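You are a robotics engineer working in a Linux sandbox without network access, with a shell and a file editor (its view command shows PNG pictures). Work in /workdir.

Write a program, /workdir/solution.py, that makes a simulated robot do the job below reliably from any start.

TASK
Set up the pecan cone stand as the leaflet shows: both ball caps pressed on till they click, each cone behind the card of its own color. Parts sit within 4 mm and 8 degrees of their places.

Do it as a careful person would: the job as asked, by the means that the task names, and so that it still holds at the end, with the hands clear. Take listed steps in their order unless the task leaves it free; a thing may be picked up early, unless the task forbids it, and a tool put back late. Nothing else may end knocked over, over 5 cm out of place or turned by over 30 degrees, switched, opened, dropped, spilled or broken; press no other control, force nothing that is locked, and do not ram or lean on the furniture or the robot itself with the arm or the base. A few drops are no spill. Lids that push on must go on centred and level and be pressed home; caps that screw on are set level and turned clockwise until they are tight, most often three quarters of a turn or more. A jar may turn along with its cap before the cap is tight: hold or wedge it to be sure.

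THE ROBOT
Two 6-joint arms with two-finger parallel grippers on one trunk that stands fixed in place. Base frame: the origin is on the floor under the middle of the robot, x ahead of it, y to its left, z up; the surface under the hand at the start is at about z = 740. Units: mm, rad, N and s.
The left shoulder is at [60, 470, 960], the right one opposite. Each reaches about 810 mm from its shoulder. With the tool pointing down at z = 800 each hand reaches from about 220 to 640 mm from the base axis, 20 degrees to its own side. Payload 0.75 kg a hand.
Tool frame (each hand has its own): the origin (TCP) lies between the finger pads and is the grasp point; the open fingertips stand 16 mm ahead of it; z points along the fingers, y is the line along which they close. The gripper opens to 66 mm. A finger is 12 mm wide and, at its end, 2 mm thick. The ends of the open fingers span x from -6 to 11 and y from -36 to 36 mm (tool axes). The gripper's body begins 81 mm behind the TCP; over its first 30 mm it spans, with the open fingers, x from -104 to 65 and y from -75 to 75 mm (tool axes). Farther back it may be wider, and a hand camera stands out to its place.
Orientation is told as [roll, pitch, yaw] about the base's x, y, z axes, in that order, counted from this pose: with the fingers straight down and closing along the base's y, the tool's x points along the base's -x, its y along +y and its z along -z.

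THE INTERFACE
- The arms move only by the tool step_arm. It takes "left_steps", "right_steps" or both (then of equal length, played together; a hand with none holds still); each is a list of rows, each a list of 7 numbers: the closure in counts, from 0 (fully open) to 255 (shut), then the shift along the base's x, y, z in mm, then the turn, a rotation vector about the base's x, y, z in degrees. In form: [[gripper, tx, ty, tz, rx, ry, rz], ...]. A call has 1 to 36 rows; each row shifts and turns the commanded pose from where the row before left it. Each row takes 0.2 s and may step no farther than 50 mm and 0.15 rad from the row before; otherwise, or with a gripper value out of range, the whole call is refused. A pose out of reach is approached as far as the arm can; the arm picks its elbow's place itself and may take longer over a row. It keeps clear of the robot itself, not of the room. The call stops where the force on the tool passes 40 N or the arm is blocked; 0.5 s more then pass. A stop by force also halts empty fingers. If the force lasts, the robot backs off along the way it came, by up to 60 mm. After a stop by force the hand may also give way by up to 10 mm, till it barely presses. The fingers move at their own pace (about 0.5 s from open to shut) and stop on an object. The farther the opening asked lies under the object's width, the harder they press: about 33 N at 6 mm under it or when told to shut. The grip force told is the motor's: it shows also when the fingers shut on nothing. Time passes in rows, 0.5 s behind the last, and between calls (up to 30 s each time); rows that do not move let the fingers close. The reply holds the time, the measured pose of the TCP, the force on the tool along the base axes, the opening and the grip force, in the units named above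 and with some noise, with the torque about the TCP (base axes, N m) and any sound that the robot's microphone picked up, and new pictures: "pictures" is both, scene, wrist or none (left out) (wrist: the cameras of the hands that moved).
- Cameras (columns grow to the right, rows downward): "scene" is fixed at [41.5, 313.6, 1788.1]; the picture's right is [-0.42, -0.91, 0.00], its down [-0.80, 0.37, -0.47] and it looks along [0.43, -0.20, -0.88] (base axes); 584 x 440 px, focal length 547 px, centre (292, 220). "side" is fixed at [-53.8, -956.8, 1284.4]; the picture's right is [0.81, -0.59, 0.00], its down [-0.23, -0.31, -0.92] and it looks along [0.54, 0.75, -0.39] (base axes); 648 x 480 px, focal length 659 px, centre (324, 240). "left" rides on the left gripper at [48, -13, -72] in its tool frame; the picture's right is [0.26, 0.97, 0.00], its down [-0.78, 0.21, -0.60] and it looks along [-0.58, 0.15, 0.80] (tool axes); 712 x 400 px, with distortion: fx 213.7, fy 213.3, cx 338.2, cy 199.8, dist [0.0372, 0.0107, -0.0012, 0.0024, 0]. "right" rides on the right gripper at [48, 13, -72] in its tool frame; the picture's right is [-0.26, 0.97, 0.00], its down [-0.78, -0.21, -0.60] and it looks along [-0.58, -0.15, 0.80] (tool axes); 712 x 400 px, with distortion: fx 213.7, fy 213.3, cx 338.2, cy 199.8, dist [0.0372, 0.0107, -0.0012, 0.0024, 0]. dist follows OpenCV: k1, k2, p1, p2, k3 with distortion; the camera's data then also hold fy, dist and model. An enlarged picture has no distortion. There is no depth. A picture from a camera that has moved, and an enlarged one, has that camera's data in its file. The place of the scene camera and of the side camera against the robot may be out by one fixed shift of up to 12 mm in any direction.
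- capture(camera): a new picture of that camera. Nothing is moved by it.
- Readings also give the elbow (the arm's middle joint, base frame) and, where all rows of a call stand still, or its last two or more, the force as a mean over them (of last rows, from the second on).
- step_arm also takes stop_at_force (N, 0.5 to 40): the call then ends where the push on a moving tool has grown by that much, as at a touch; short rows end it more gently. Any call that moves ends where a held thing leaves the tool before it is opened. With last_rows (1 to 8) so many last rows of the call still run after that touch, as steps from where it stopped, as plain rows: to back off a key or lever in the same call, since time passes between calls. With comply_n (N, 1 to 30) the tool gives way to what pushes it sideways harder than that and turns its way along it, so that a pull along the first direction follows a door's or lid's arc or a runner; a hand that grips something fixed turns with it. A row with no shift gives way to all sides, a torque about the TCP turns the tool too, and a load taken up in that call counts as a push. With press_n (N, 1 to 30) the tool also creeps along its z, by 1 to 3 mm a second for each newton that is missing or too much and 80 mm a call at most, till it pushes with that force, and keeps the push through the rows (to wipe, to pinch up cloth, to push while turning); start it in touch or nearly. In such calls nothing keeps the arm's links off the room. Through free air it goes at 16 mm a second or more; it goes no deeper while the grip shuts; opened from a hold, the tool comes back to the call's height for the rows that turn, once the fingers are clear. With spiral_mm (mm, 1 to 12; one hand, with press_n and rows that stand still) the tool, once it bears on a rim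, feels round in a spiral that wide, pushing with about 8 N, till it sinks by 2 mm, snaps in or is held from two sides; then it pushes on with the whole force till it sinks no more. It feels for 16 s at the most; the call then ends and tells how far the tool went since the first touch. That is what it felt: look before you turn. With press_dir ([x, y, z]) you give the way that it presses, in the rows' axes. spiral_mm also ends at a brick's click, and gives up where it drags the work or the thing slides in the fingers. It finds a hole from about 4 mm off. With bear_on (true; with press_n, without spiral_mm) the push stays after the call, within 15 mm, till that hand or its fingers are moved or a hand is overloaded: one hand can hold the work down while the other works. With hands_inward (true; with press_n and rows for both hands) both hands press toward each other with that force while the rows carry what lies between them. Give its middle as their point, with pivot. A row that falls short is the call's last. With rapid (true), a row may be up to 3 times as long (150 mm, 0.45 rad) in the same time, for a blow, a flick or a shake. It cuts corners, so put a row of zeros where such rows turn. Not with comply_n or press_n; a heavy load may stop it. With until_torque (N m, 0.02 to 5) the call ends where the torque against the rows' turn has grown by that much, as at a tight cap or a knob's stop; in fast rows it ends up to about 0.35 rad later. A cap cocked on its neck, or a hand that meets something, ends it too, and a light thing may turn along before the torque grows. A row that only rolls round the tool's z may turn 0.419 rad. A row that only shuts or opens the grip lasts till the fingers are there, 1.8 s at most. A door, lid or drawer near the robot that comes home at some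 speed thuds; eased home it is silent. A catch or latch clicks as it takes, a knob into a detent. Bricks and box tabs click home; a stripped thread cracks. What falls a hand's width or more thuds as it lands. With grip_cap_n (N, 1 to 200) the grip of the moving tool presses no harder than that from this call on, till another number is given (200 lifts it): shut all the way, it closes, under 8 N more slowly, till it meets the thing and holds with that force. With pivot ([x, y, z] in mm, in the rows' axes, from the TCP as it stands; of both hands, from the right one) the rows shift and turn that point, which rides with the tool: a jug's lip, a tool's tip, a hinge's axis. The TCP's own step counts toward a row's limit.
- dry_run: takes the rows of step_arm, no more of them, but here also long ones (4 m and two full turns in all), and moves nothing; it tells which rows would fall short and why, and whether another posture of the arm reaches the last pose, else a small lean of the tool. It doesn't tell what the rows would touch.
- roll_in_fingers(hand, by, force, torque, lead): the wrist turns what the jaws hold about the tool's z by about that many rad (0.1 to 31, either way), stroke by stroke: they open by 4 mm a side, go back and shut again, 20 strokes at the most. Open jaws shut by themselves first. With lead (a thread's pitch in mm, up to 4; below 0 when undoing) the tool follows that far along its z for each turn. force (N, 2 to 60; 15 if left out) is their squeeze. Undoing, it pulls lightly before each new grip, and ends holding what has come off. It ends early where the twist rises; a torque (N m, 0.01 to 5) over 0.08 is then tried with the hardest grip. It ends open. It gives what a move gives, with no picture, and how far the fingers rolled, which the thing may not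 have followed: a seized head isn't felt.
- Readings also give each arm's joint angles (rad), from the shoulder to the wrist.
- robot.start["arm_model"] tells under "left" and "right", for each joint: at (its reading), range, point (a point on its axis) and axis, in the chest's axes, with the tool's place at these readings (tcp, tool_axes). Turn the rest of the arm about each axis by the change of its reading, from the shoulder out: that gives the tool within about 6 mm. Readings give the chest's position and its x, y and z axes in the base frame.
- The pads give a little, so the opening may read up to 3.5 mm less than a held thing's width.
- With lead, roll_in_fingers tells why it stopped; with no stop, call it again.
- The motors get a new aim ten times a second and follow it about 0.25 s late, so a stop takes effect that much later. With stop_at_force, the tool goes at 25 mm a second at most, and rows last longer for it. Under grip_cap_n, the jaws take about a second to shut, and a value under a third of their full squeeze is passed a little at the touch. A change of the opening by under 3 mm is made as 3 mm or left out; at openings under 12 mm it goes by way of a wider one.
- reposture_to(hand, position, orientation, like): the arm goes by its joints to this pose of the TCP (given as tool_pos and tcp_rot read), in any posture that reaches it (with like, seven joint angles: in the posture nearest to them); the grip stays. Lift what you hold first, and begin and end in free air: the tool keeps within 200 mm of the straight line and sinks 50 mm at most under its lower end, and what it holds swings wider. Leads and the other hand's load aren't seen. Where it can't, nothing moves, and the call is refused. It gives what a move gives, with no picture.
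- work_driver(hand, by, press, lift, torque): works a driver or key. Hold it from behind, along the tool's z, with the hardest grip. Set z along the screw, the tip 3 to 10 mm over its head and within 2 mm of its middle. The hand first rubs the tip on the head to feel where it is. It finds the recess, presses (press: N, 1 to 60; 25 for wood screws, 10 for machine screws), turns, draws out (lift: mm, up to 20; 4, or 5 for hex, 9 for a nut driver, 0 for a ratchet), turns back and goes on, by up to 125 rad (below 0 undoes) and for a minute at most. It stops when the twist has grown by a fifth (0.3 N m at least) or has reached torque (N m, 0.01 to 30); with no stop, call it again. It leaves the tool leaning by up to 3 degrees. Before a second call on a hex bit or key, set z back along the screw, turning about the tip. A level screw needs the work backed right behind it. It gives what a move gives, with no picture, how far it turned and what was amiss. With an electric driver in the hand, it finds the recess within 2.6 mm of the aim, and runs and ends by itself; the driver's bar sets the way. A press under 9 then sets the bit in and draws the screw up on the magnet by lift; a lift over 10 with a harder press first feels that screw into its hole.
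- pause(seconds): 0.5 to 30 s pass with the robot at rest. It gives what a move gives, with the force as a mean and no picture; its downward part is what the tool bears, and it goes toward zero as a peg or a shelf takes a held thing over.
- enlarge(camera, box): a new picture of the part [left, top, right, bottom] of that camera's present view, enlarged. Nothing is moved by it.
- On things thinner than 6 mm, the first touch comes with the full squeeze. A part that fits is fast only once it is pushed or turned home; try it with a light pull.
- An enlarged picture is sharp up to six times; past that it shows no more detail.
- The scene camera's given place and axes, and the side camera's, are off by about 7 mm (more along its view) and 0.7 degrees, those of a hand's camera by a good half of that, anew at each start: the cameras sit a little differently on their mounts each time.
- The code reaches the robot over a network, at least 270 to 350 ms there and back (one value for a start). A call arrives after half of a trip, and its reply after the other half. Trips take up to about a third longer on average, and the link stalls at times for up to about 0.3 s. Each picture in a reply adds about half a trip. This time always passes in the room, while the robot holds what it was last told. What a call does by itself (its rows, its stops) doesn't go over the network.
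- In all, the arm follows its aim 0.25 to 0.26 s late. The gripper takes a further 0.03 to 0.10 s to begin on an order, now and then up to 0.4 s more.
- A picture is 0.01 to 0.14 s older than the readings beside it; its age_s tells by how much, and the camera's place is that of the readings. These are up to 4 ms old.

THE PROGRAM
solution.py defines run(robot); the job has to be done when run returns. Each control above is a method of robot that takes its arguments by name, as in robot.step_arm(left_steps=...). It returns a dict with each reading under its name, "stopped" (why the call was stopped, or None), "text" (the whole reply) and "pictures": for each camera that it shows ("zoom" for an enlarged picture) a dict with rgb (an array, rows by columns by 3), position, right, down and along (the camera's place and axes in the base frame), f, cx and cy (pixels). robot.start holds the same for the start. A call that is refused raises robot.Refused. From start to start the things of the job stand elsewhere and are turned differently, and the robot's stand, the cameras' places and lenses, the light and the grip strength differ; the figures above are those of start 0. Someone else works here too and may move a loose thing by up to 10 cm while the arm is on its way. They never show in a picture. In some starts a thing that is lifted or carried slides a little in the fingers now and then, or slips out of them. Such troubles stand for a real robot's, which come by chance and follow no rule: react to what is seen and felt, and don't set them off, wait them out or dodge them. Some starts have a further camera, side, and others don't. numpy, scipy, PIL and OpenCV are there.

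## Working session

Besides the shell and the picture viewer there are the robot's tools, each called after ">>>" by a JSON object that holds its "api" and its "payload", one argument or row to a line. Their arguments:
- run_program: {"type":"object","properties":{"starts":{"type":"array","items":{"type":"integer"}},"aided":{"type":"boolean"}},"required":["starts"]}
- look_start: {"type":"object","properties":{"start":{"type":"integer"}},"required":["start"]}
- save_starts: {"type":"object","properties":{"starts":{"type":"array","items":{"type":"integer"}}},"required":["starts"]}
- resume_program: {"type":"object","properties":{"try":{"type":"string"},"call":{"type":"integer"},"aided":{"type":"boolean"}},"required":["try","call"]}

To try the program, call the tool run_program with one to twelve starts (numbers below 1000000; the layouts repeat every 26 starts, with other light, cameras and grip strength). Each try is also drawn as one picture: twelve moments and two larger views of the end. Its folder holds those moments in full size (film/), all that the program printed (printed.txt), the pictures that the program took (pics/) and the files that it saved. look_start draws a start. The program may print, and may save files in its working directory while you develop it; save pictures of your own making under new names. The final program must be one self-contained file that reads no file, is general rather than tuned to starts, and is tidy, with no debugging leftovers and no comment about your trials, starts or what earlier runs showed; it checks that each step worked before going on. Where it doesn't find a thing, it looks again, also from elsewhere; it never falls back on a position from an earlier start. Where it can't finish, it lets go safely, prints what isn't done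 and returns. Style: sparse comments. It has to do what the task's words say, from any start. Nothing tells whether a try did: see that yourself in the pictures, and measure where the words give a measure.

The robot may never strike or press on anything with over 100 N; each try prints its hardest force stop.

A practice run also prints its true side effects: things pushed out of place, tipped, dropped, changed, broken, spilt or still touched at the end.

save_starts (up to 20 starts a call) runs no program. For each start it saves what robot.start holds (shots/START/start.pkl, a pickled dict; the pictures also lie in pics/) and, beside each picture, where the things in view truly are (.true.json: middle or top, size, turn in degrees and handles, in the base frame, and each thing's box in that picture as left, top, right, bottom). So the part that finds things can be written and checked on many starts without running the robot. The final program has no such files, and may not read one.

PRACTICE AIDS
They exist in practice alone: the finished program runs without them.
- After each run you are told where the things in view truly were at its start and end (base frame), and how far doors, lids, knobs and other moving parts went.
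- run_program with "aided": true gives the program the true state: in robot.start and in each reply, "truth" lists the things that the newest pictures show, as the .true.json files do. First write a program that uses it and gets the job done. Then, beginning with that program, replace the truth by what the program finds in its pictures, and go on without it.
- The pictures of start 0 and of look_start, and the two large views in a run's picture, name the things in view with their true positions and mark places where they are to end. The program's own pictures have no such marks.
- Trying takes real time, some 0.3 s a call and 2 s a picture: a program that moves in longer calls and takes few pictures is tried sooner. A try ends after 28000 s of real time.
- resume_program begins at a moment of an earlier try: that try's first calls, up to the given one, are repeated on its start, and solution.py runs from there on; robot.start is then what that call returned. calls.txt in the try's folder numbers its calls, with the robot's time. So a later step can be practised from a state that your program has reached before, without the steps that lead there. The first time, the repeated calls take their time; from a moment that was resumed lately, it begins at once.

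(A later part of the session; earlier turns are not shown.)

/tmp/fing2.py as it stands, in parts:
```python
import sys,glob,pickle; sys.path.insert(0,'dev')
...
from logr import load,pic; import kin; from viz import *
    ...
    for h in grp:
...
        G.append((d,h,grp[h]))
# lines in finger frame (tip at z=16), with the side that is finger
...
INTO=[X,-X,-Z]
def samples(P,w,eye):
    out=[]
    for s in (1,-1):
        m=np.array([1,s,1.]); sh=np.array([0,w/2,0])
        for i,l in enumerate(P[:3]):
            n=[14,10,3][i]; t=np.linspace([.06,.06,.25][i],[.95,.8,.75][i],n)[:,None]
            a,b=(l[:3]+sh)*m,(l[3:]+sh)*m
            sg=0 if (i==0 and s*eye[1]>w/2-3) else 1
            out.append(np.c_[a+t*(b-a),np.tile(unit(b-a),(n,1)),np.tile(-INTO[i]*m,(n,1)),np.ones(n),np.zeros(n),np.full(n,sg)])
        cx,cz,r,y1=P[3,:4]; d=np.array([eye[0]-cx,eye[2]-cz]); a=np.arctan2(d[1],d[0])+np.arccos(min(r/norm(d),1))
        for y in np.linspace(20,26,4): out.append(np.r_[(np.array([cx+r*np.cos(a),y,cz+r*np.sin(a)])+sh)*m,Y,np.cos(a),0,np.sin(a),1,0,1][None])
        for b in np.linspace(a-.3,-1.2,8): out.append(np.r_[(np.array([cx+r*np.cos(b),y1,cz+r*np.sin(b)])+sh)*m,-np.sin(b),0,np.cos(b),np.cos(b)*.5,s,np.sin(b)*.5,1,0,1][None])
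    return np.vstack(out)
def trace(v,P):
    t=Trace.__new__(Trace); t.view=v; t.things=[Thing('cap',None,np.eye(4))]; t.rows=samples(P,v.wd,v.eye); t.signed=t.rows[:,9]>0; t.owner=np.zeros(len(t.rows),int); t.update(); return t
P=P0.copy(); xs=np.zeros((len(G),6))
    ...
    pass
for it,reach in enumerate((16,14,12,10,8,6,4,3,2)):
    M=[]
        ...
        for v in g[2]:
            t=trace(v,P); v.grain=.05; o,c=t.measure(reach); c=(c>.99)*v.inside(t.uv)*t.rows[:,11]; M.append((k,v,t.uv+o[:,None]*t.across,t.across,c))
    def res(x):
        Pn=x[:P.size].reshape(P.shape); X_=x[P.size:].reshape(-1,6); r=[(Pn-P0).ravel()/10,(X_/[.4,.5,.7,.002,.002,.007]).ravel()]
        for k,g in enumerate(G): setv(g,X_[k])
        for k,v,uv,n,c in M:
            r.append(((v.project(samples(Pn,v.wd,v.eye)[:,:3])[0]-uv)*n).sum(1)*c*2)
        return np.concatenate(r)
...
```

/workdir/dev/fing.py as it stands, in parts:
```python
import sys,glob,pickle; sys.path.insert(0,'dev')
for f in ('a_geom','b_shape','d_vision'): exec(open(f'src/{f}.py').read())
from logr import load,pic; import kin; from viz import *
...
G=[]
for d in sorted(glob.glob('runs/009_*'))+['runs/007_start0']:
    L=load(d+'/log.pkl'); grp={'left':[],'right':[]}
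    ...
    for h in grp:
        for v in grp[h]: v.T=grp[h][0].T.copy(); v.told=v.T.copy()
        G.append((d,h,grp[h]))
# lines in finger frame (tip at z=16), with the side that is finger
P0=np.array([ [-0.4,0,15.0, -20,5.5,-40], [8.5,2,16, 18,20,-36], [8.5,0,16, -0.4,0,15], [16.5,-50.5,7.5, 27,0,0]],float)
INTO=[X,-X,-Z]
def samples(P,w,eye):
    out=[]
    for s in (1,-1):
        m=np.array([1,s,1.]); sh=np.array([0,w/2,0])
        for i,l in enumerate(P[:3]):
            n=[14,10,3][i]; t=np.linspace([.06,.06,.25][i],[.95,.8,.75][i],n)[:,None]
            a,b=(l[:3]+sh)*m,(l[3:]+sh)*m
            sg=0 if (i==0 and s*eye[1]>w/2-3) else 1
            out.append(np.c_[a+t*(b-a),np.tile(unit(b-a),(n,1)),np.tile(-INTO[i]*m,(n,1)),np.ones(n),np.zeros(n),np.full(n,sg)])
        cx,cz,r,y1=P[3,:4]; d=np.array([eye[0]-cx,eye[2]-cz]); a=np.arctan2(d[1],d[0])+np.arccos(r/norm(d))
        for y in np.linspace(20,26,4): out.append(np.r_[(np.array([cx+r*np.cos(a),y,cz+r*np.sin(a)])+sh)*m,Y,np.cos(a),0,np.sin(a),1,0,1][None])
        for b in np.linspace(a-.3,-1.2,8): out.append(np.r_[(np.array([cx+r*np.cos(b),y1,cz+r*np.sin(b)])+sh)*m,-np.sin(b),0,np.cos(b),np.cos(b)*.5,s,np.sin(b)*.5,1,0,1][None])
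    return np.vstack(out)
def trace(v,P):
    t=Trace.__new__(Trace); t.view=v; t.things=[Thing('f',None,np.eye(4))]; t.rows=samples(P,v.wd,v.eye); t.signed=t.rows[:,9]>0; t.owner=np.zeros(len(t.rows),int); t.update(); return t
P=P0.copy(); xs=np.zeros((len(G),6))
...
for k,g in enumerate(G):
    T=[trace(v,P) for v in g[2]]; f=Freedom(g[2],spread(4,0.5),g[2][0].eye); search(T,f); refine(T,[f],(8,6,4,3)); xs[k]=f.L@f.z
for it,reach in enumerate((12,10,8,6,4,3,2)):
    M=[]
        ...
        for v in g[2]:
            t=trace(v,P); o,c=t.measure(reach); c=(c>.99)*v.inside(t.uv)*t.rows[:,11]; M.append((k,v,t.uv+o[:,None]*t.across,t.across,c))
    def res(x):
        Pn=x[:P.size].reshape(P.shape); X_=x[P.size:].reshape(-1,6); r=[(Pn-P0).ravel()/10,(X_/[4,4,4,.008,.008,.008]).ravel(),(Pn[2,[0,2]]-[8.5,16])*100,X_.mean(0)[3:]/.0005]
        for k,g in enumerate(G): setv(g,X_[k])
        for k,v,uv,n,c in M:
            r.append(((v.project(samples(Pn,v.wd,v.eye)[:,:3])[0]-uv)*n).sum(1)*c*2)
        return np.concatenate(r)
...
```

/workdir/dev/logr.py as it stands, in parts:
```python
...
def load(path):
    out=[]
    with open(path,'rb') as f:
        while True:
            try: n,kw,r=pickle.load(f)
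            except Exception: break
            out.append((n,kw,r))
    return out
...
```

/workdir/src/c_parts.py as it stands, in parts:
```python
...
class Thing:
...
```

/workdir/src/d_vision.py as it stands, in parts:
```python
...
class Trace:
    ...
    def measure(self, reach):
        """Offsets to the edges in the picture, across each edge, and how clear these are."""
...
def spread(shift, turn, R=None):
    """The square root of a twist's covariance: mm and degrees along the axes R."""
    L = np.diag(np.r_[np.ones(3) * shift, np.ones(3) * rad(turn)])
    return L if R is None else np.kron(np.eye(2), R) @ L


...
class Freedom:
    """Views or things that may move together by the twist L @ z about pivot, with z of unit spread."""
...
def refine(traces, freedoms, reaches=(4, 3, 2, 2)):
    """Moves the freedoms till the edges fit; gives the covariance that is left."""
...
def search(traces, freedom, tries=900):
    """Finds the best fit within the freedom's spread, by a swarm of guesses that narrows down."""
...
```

```bash
cd /workdir; ls src dev
cp /tmp/cal.py /tmp/det.py /tmp/fing.py dev/; cp /tmp/cal.pkl dev/cal.pkl
python3 - <<'E'
s=open('/tmp/fing.py').read()
s=s.replace("for f in ('a_geom','b_shape','d_vision'): exec(open(f'src/{f}.py').read())","from lib import *; CAL=pickle.load(open('/tmp/cal.pkl','rb'))")
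s=s.replace("+['runs/007_start0']","").replace("for v in grp[h]: v.T=grp[h][0].T.copy(); v.told=v.T.copy()","for v in grp[h]: v.T=CAL[d]['mount'][h].copy(); v.told=v.T.copy()")
s=s.replace("Thing('f',None,np.eye(4))","Thing('cap',None,np.eye(4))")
a=s.index('P0=np.array'); b=s.index('INTO=')
s=s[:a]+"P0=np.array([ [-0.4,0,20.3, -20,5.1,-34.5], [8.5,1.5,21.3, 18,21.4,-30], [8.5,0.3,21.4, -0.4,0.3,20], [16.5,-47,9, 28.5,0,0]],float)\n"+s[b:]
s=s.replace("    T=[trace(v,P) for v in g[2]]; f=Freedom(g[2],spread(4,0.5),g[2][0].eye); search(T,f); refine(T,[f],(8,6,4,3)); xs[k]=f.L@f.z","    pass")
s=s.replace("(X_/[4,4,4,.008,.008,.008]).ravel(),(Pn[2,[0,2]]-[8.5,16])*100,X_.mean(0)[3:]/.0005","(X_/[.4,.5,.7,.002,.002,.007]).ravel()").replace("(12,10,8,6,4,3,2)","(16,14,12,10,8,6,4,3,2)").replace("np.arccos(r/norm(d))","np.arccos(min(r/norm(d),1))")
s=s.replace("o,c=t.measure(reach);","v.grain=.05; o,c=t.measure(reach);")
open('/tmp/fing2.py','w').write(s)
E
time python3 /tmp/fing2.py
```

```text
dev:
__pycache__
basic.py
dimfit.py
kin.py
lib.py
logr.py
models0.py
viz.py

src:
a_geom.py
b_shape.py
c_parts.py
d_vision.py
e_arm.py
16 1.0639397159960673
14 0.940607596188783
12 0.9162094816565658
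10 0.8859178647399033
8 0.7914220467209634
6 0.6974264904856821
4 0.4686964079737797
3 0.3048314005136543
2 0.04385133006878539
[[ -0.4   -0.    20.3  -20.     5.1  -34.5 ]
 [  8.48   1.49  21.29  17.99  21.4  -30.  ]
 [  8.5    0.3   21.4   -0.4    0.3   20.  ]
 [ 16.56 -46.98   9.07  28.52  -0.     0.  ]]
27 left [-0. -0. -0.] [-0.39  0.62 -0.08] [ 50.29 -18.73 -75.68] [ 50.29 -18.73 -75.68]
27 right [-0. -0.  0.] [-0.09  1.44 -0.73] [ 44.7   11.25 -75.09] [ 44.69  11.25 -75.09]
29 left [-0.01  0.    0.  ] [-0.79  1.29 -0.2 ] [ 46.07 -11.23 -76.21] [ 46.06 -11.23 -76.21]
29 right [-0.  0.  0.] [-1.23  1.92 -0.6 ] [ 44.66  12.94 -74.2 ] [ 44.65  12.94 -74.2 ]
30 left [-0. -0. -0.] [ 0.1  -0.1   0.42] [ 52.06 -16.03 -73.53] [ 52.06 -16.03 -73.53]
30 right [-0. -0.  0.] [0.58 1.76 0.09] [ 54.3   12.62 -77.54] [ 54.29  12.62 -77.54]
33 left [-0. -0. -0.] [0.17 1.45 0.25] [ 43.57 -11.08 -64.25] [ 43.57 -11.08 -64.26]
33 right [ 0.  0. -0.] [-0.35  2.35 -0.62] [ 42.94  14.72 -74.29] [ 42.95  14.72 -74.29]
36 left [-0. -0. -0.] [-0.01  0.64  0.31] [ 46.18 -15.26 -68.73] [ 46.17 -15.26 -68.74]
36 right [-0. -0.  0.] [-0.58  1.8   0.44] [ 43.36  10.9  -71.95] [ 43.35  10.89 -71.95]
38 left [-0. -0. -0.] [-0.01  1.07  0.13] [ 45.09  -4.98 -68.91] [ 45.09  -4.98 -68.91]
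38 right [-0.  0. -0.] [-0.65  1.5   0.07] [ 50.24  14.2  -74.81] [ 50.24  14.2  -74.81]
real	0m17.764s
user	0m18.648s
sys	0m0.152s
```

View /tmp/a.png

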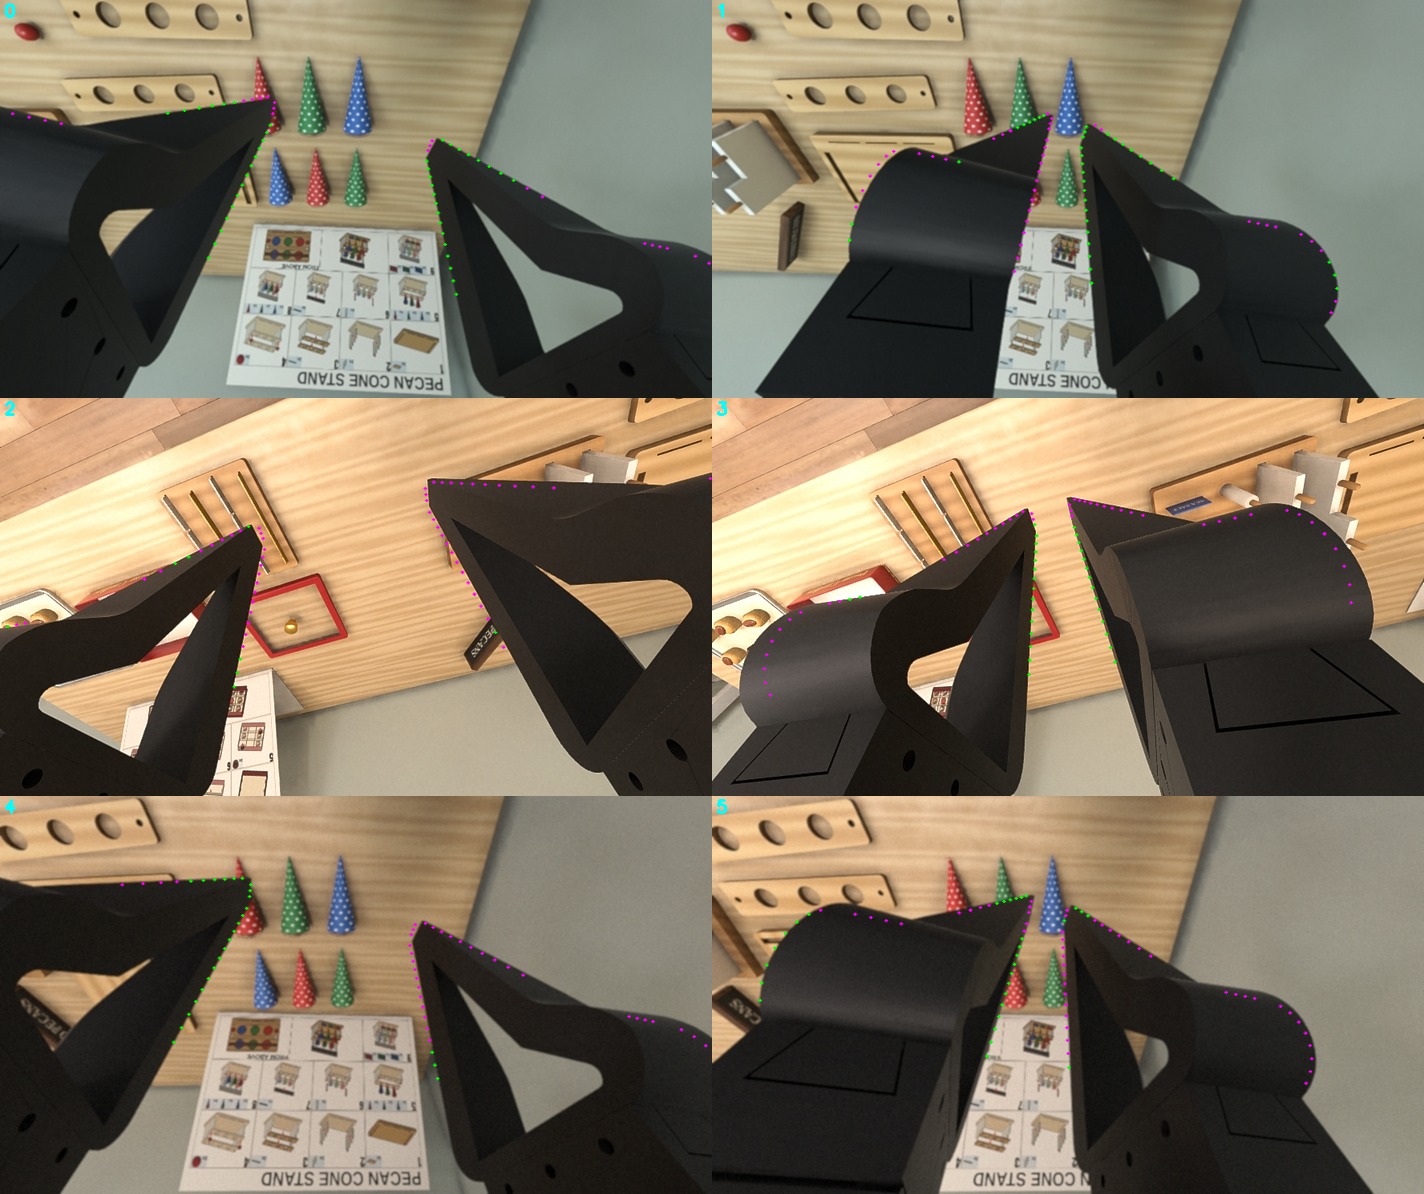

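```bash
cd /workdir; ls; wc -l src/* dev/*.py; cat src/a_geom.py src/b_shape.py
```

```text
dev
lay.py
mont.py
pics
runs
shots
solution.py
src
start0
   97 src/a_geom.py
  129 src/b_shape.py
  113 src/c_parts.py
  381 src/d_vision.py
   60 src/e_arm.py
   38 dev/basic.py
   72 dev/cal.py
   20 dev/det.py
   36 dev/dimfit.py
   56 dev/fing.py
   45 dev/kin.py
    5 dev/lib.py
   27 dev/logr.py
   23 dev/models0.py
   19 dev/viz.py
 1121 total
import math
from functools import cached_property

import cv2
import numpy as np
from scipy.spatial import ConvexHull
from scipy.spatial.transform import Rotation

# ---------------------------------------------------------------- geometry

X, Y, Z = np.eye(3)
DOWN = np.diag([-1.0, 1.0, -1.0])
rad, deg, norm = np.radians, np.degrees, np.linalg.norm


def rx(a):
    c, s = np.cos(a), np.sin(a)
    return np.array([[1, 0, 0], [0, c, -s], [0, s, c]])


def ry(a):
    c, s = np.cos(a), np.sin(a)
    return np.array([[c, 0, s], [0, 1, 0], [-s, 0, c]])


def rz(a):
    c, s = np.cos(a), np.sin(a)
    return np.array([[c, -s, 0], [s, c, 0], [0, 0, 1]])


def rot(v):
    return cv2.Rodrigues(np.asarray(v, float))[0]


def rotvec(R):
    return Rotation.from_matrix(R).as_rotvec()


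def pose(R=None, p=(0, 0, 0)):
    T = np.eye(4)
    if R is not None:
        T[:3, :3] = R
    T[:3, 3] = p
    return T


def at(x=0.0, y=0.0, z=0.0, yaw=0.0):
    return pose(rz(yaw), (x, y, z))


def inv(T):
    return pose(T[:3, :3].T, -T[:3, :3].T @ T[:3, 3])


def squared_up(T):
    U, _, V = np.linalg.svd(T[:3, :3])
    return pose(U @ V, T[:3, 3])


def apply(T, P):
    return np.asarray(P) @ T[:3, :3].T + T[:3, 3]


def unit(v):
    return v / np.maximum(norm(v, axis=-1, keepdims=True), 1e-12)


def wrap(a):
    return (a + np.pi) % (2 * np.pi) - np.pi


def yaw_of(T):
    return np.arctan2(T[1, 0] - T[0, 1], T[0, 0] + T[1, 1])


def tilt_of(T):
    return np.arccos(np.clip(T[2, 2], -1, 1))


def twist(xi, pivot):
    """The motion that turns by xi[3:] about pivot and shifts by xi[:3]."""
    R = rot(xi[3:])
    return pose(R, pivot + xi[:3] - R @ pivot)


def untwist(M, pivot):
    return np.r_[apply(M, pivot) - pivot, rotvec(M[:3, :3])]


def between(A, B, t):
    R = rot(t * rotvec(B[:3, :3] @ A[:3, :3].T)) @ A[:3, :3]
    return pose(R, A[:3, 3] + t * (B[:3, 3] - A[:3, 3]))


def turn_onto(a, b):
    axis = np.cross(a, b)
    return rot(unit(axis) * np.arctan2(norm(axis), a @ b))


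# ---------------------------------------------------------------- shapes

class Shape:
    """A rigid thing: sampled edges for the cameras, convex solids for hiding and collisions."""

    def __init__(self):
        # edge columns: point, tangent, normal of face one and of face two, spacing, face one is brighter
        self.edges = np.zeros((0, 14))
        # outline columns: point on the axis, radius, slope, spacing
        self.outlines = np.zeros((0, 6))
        self.balls, self.solids, self.corners = [], [], []

    def add(self, P, t, n1, n2, gap, bright):
        rows = np.zeros((len(P), 14))
        rows[:, 0:3], rows[:, 3:6], rows[:, 6:9], rows[:, 9:12] = P, t, n1, n2
        rows[:, 12], rows[:, 13] = gap, bright
        self.edges = np.vstack([self.edges, rows])

    def line(self, a, b, n1, n2, bright=False, gap=1.5):
        a, b = np.array(a, float), np.array(b, float)
        n = max(1, round(norm(b - a) / gap - 0.1))
        self.add(a + np.outer((np.arange(n) + 0.5) / n, b - a), unit(b - a), n1, n2, gap, bright)

    def ring(self, centre, r, wall, face=Z, bright=False):
        n = max(16, round(r * 4 / 8) * 8)
        a = (np.arange(n) + 0.5) * 2 * np.pi / n
        out = np.c_[np.cos(a), np.sin(a), 0 * a]
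        self.add(centre + r * out, np.cross(Z, out), face, wall * out, 2 * np.pi * r / n, bright)

    def rim(self, x, y, z, dx, dy, wall, corner=0.0):
        """The edges of a level rectangle; its walls face out (1) or in (-1)."""
        for n, t, half, length in ((X, Y, dx, dy), (-X, Y, dx, dy), (Y, X, dy, dx), (-Y, X, dy, dx)):
            mid = np.array([x, y, z]) + n * half / 2
            if length > 5:
                reach = t * (length / 2 - corner)
                self.line(mid - reach, mid + reach, Z, wall * n, True)

    def prism(self, outline, thick, frame):
        """The edges of a counter-clockwise outline drawn out along the z of frame."""
        P = np.c_[outline, np.zeros(len(outline))] @ frame.T
        ez = frame[:, 2]
        sides = np.cross(unit(np.roll(P, -1, 0) - P), ez)
        for i, (a, b) in enumerate(zip(P, np.roll(P, -1, 0))):
            for s in (1, -1):
                self.line(a + s * ez * thick / 2, b + s * ez * thick / 2, sides[i], s * ez)
            if thick > 5:
                self.line(a - ez * thick / 2, a + ez * thick / 2, sides[i], sides[i - 1])

    def solid(self, points):
        points = np.array(points, float)
        self.solids.append(np.unique(ConvexHull(points).equations.round(5), axis=0))
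        self.corners.append(points)

    def box(self, xs, ys, zs):
        self.solid([(x, y, z) for x in xs for y in ys for z in zs])

    def turned(self, x, y, z0, r0, z1, r1, drawn=True):
        """An upright cylinder or cone."""
        n = round((z1 - z0) / 1.5 - 0.1)
        t = (np.arange(n) + 0.5) / n
        one = np.ones(n)
        rows = np.c_[x * one, y * one, z0 + t * (z1 - z0), r0 + t * (r1 - r0), one * (r1 - r0) / (z1 - z0), 1.5 * one]
        if drawn:
            self.outlines = np.vstack([self.outlines, rows])
        a = np.arange(10) * np.pi / 5
        self.solid([(x + r * np.cos(b), y + r * np.sin(b), z) for z, r in ((z0, r0), (z1, r1)) for b in a])

    def peg(self, x, y, z0, z1):
        self.turned(x, y, z0, 4.0, z1 - 2, 4.0)
        self.ring(np.array([x, y, z1]), 2.4, 1)

    def seen_from(self, eye):
        """Edge points facing eye: points, tangents, directions into face one, spacings, polarities."""
        E = self.edges
        ray = unit(eye - E[:, :3])
        one, two = (ray * E[:, 6:9]).sum(1), (ray * E[:, 9:12]).sum(1)
        into = np.cross(E[:, 3:6], E[:, 6:9])
        into *= -np.sign((into * E[:, 9:12]).sum(1))[:, None]
        keep = (np.maximum(one, two) > 0.05) & (np.minimum(abs(one), abs(two) + E[:, 13]) > 0.04)
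        parts = [np.c_[E[:, :6], into, E[:, 12], E[:, 13] * (one > 0.1)][keep]]
        O = self.outlines
        if len(O):
            d = eye - O[:, :3]
            cos = (O[:, 3] + O[:, 4] * d[:, 2]) / np.maximum(np.hypot(d[:, 0], d[:, 1]), 1e-6)
            for s in (1, -1):
                a = np.arctan2(d[:, 1], d[:, 0]) + s * np.arccos(np.clip(cos, -1, 1))
                out = np.c_[np.cos(a), np.sin(a), 0 * a]
                rows = np.c_[O[:, :3] + out * O[:, 3:4], unit(Z + out * O[:, 4:5]), -out, O[:, 5], 0 * a]
                parts.append(rows[abs(cos) < 0.9])
        for centre, r in self.balls:
            d = norm(eye - centre)
            w = (eye - centre) / d
            u = unit(np.cross(w, X + 0.31 * Y))
            a = np.arange(48)[:, None] * np.pi / 24
            out = np.cos(a) * u + np.sin(a) * np.cross(w, u)
            P = centre + w * r * r / d + out * r * np.sqrt(max(1 - (r / d) ** 2, 0))
            parts.append(np.c_[P, np.cross(w, out), -out, np.full(48, r * np.pi / 24), np.zeros(48)])
        return np.vstack(parts)

    def bound(self):
        P = np.vstack(self.corners)
        self.middle = (P.min(0) + P.max(0)) / 2
        self.radius = norm(P - self.middle, axis=1).max()
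        return self


def depth_in(shape, P):
    """How far the points lie inside the shape; below zero outside."""
    return np.max([-(P @ S[:, :3].T + S[:, 3]).max(1) for S in shape.solids], axis=0)


def hides(shape, eye, P, grow):
    """Which points the shape hides from eye, all in its own frame."""
    d = P - eye
    along = np.clip(d @ (shape.middle - eye) / (d * d).sum(1), 0, 1)
    near = np.flatnonzero(norm(eye + d * along[:, None] - shape.middle, axis=1) < shape.radius + max(grow, 0))
    hidden = np.zeros(len(P), bool)
    if len(near):
        d = d[near]
        end = 1 - 1.0 / norm(d, axis=1)
        for S in shape.solids:
            rate = d @ S[:, :3].T + 1e-9
            t = (grow - S[:, :3] @ eye - S[:, 3]) / rate
            enter = np.where(rate < 0, t, 0).max(1)
            leave = np.where(rate > 0, t, 1).min(1)
            hidden[near] |= (enter < np.minimum(leave, end)) & (enter > 0)
    return hidden
```

```bash
cd /workdir; cat src/c_parts.py src/e_arm.py
```

```text
# ---------------------------------------------------------------- the kit

TABLE = 740.0
COLOURS = {"red": -68.0, "green": 0.0, "blue": 68.0}
END, FRONT, BACK = 112.0, -22.0, 50.0
CONE_SLOPE = np.arctan2(24.0 - 1.3, 112.8)


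def base_shape():
    s = Shape()
    s.rim(0, 0, 16, 256, 172, 1, 7)
    s.box((-128, 128), (-86, 86), (0, 16))
    for u in (-END, END):
        s.rim(u, 14, 16, 11.2, 129.4, -1)
    for u in COLOURS.values():
        s.rim(u, -72, 16, 57.2, 3, -1)
    return s


def shelf_shape():
    s = Shape()
    s.rim(0, 0, 10, 250, 54, 1, 6)
    s.box((-125, 125), (-27, 27), (0, 10))
    for u, r in ((-END, 4.6), (-68, 16), (0, 16), (68, 16), (END, 4.6)):
        s.ring(np.array([u, 0, 10]), r, -1, Z, True)
    return s


def board_shape():
    s = Shape()
    s.prism([(-64, 0), (64, 0), (64, 110), (6, 110), (6, 82), (-64, 82)], 10, np.array([Y, Z, X]).T)
    s.box((-5, 5), (-64, 64), (0, 82))
    s.box((-5, 5), (6, 64), (0, 110))
    s.peg(0, -36, 82, 104)
    s.peg(0, 36, 110, 132)
    return s


def post_shape():
    s = Shape()
    s.turned(0, 0, 0, 9, 70, 9)
    s.ring(np.array([0, 0, 70.7]), 8.7, 1)
    s.ring(np.array([0, 0, 0.3]), 8.7, 1, -Z)
    s.peg(0, 0, 71, 85)
    return s


def plate_shape(length, thick, height):
    s = Shape()
    x = length / 2
    s.prism([(-x, 0), (x, 0), (x, height), (-x, height)], thick, np.array([X, Z, -Y]).T)
    s.box((-x, x), (-thick / 2, thick / 2), (0, height))
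    return s


def cone_shape():
    s = Shape()
    s.turned(0, 0, 0, 1.3, 112.8, 24.0)
    s.ring(np.array([0, 0, 112.8]), 24.0, 1)
    s.turned(0, 0, 112.8, 22, 122, 9, drawn=False)
    return s


def cap_shape():
    s = Shape()
    s.balls.append((np.array([0, 0, 10.9]), 11.8))
    s.solid(np.array([0, 0, 10.9]) + 11.8 * unit(np.delete(np.mgrid[-1:2, -1:2, -1:2].reshape(3, -1).T, 13, 0)))
    return s


def rack_shape():
    s = Shape()
    s.rim(0, 0, 16, 230, 156, 1, 7)
    s.box((-115, 115), (-78, 78), (0, 16))
    return s


SHAPES = {kind: shape.bound() for kind, shape in {
    "base": base_shape(), "shelf": shelf_shape(), "board": board_shape(), "post": post_shape(),
    "sign": plate_shape(250, 16, 44), "card": plate_shape(56, 2, 40), "cone": cone_shape(), "cap": cap_shape(),
    "rack": rack_shape()}.items()}

# how each kind lies on the table
RESTS = {"cone": pose(ry(np.pi / 2 - CONE_SLOPE), (-60, 0, 1.3))}


class Thing:
    def __init__(self, kind, paint=None, T=None, shape=None):
        self.kind, self.paint, self.T = kind, paint, T
        self.shape = shape or SHAPES[kind]
        self.rest = RESTS.get(kind, np.eye(4))
        self.period = {"cap": 1, "post": 1, "shelf": 180, "sign": 180}.get(kind, 360)
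        self.on = None
        self.blur = 0.2

    def __str__(self):
        return f"{self.paint} {self.kind}" if self.kind in ("cone", "card") else self.kind

    @property
    def middle(self):
        return apply(self.T, self.shape.middle)


def stocked_rack():
    rack = Thing("rack", T=np.eye(4))
    parts = [Thing("board", "white", at(x, 0, 6)) for x in (-92, -42)]
    parts += [Thing("post", "white", at(8, y, 6)) for y in (-42, 42)]
    parts += [Thing("card", paint, at(72, y, 6)) for paint, y in (("blue", -44), ("red", 4), ("green", 52))]
    for part in parts:
        part.on = rack
    return [rack] + parts


# ---------------------------------------------------------------- arms

UPPER, FORE, HAND, BEND = 305.94, 300.0, 199.7, 0.1974
LOW, HIGH = np.array([[-3.05, -1.81, 0.04, -3.05, -1.83, -3.05], [3.05, 1.22, 3.1, 3.05, 2.19, 3.05]])
SIDES = {"left": -1.0, "right": 1.0}


def shoulder(side):
    return np.array([60.0, -470.0 * side, 960.0])


def chain(side, q):
    """The tool's pose, the joints' axes, a point on each, and the frames of upper arm and forearm."""
    waist = rz(side * q[0])
    upper, fore = waist @ ry(q[1] + BEND), waist @ ry(q[1] + q[2])
    rolled = fore @ rz(side * q[3])
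    R = rolled @ ry(q[4]) @ rz(side * q[5])
    top = shoulder(side)
    elbow = top + upper[:, 2] * UPPER
    wrist = elbow + fore[:, 2] * FORE
    axes = np.array([side * Z, waist[:, 1], waist[:, 1], side * fore[:, 2], rolled[:, 1], side * R[:, 2]])
    points = np.array([top, top, elbow, wrist, wrist, wrist])
    return pose(R, wrist + R[:, 2] * HAND), axes, points, (pose(upper, top), pose(rolled, elbow))


def forward(side, q):
    return chain(side, q)[0]


def jacobian(side, q, pivot):
    _, axes, points, _ = chain(side, q)
    return np.vstack([np.cross(axes, pivot - points).T, axes.T])


def inverse(side, T, like=None):
    """Joint angles with the elbow up, or None beyond the reach."""
    x, y, z = T[:3, 3] - HAND * T[:3, 2] - shoulder(side)
    d = math.hypot(x, y, z)
    if not 120 < d < UPPER + FORE - 0.01:
        return None
    heading, pitch = math.atan2(y, x), math.atan2(math.hypot(x, y), z)
    q1 = pitch - math.acos((UPPER ** 2 + d * d - FORE ** 2) / (2 * UPPER * d)) - BEND
    pitch += math.acos((FORE ** 2 + d * d - UPPER ** 2) / (2 * FORE * d))
    M = (rz(heading) @ ry(pitch)).T @ T[:3, :3]
    q = np.array([side * heading, q1, pitch - q1, side * math.atan2(M[1, 2], M[0, 2]),
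                  math.acos(min(max(M[2, 2], -1), 1)), side * math.atan2(M[2, 1], -M[2, 0])])
    if like is None:
        return q
    flipped = q * [1, 1, 1, 1, -1, 1] + [0, 0, 0, np.pi, 0, np.pi]
    return min((like + wrap(option - like) for option in (q, flipped)), key=lambda option: norm(option - like))


def levers(side, q):
    """For each joint, the levers (m) of weights at elbow, wrist, along the tool and beside it."""
    T, axes, points, _ = chain(side, q)
    arms = np.array([points[2] - points[1], points[3] - points[2], 200 * T[:3, 2], 200 * T[:3, 0]])
    carried = np.arange(6)[:, None] <= [1, 2, 5, 5]
    return axes @ np.cross(Z, arms).T * carried / 1000
```

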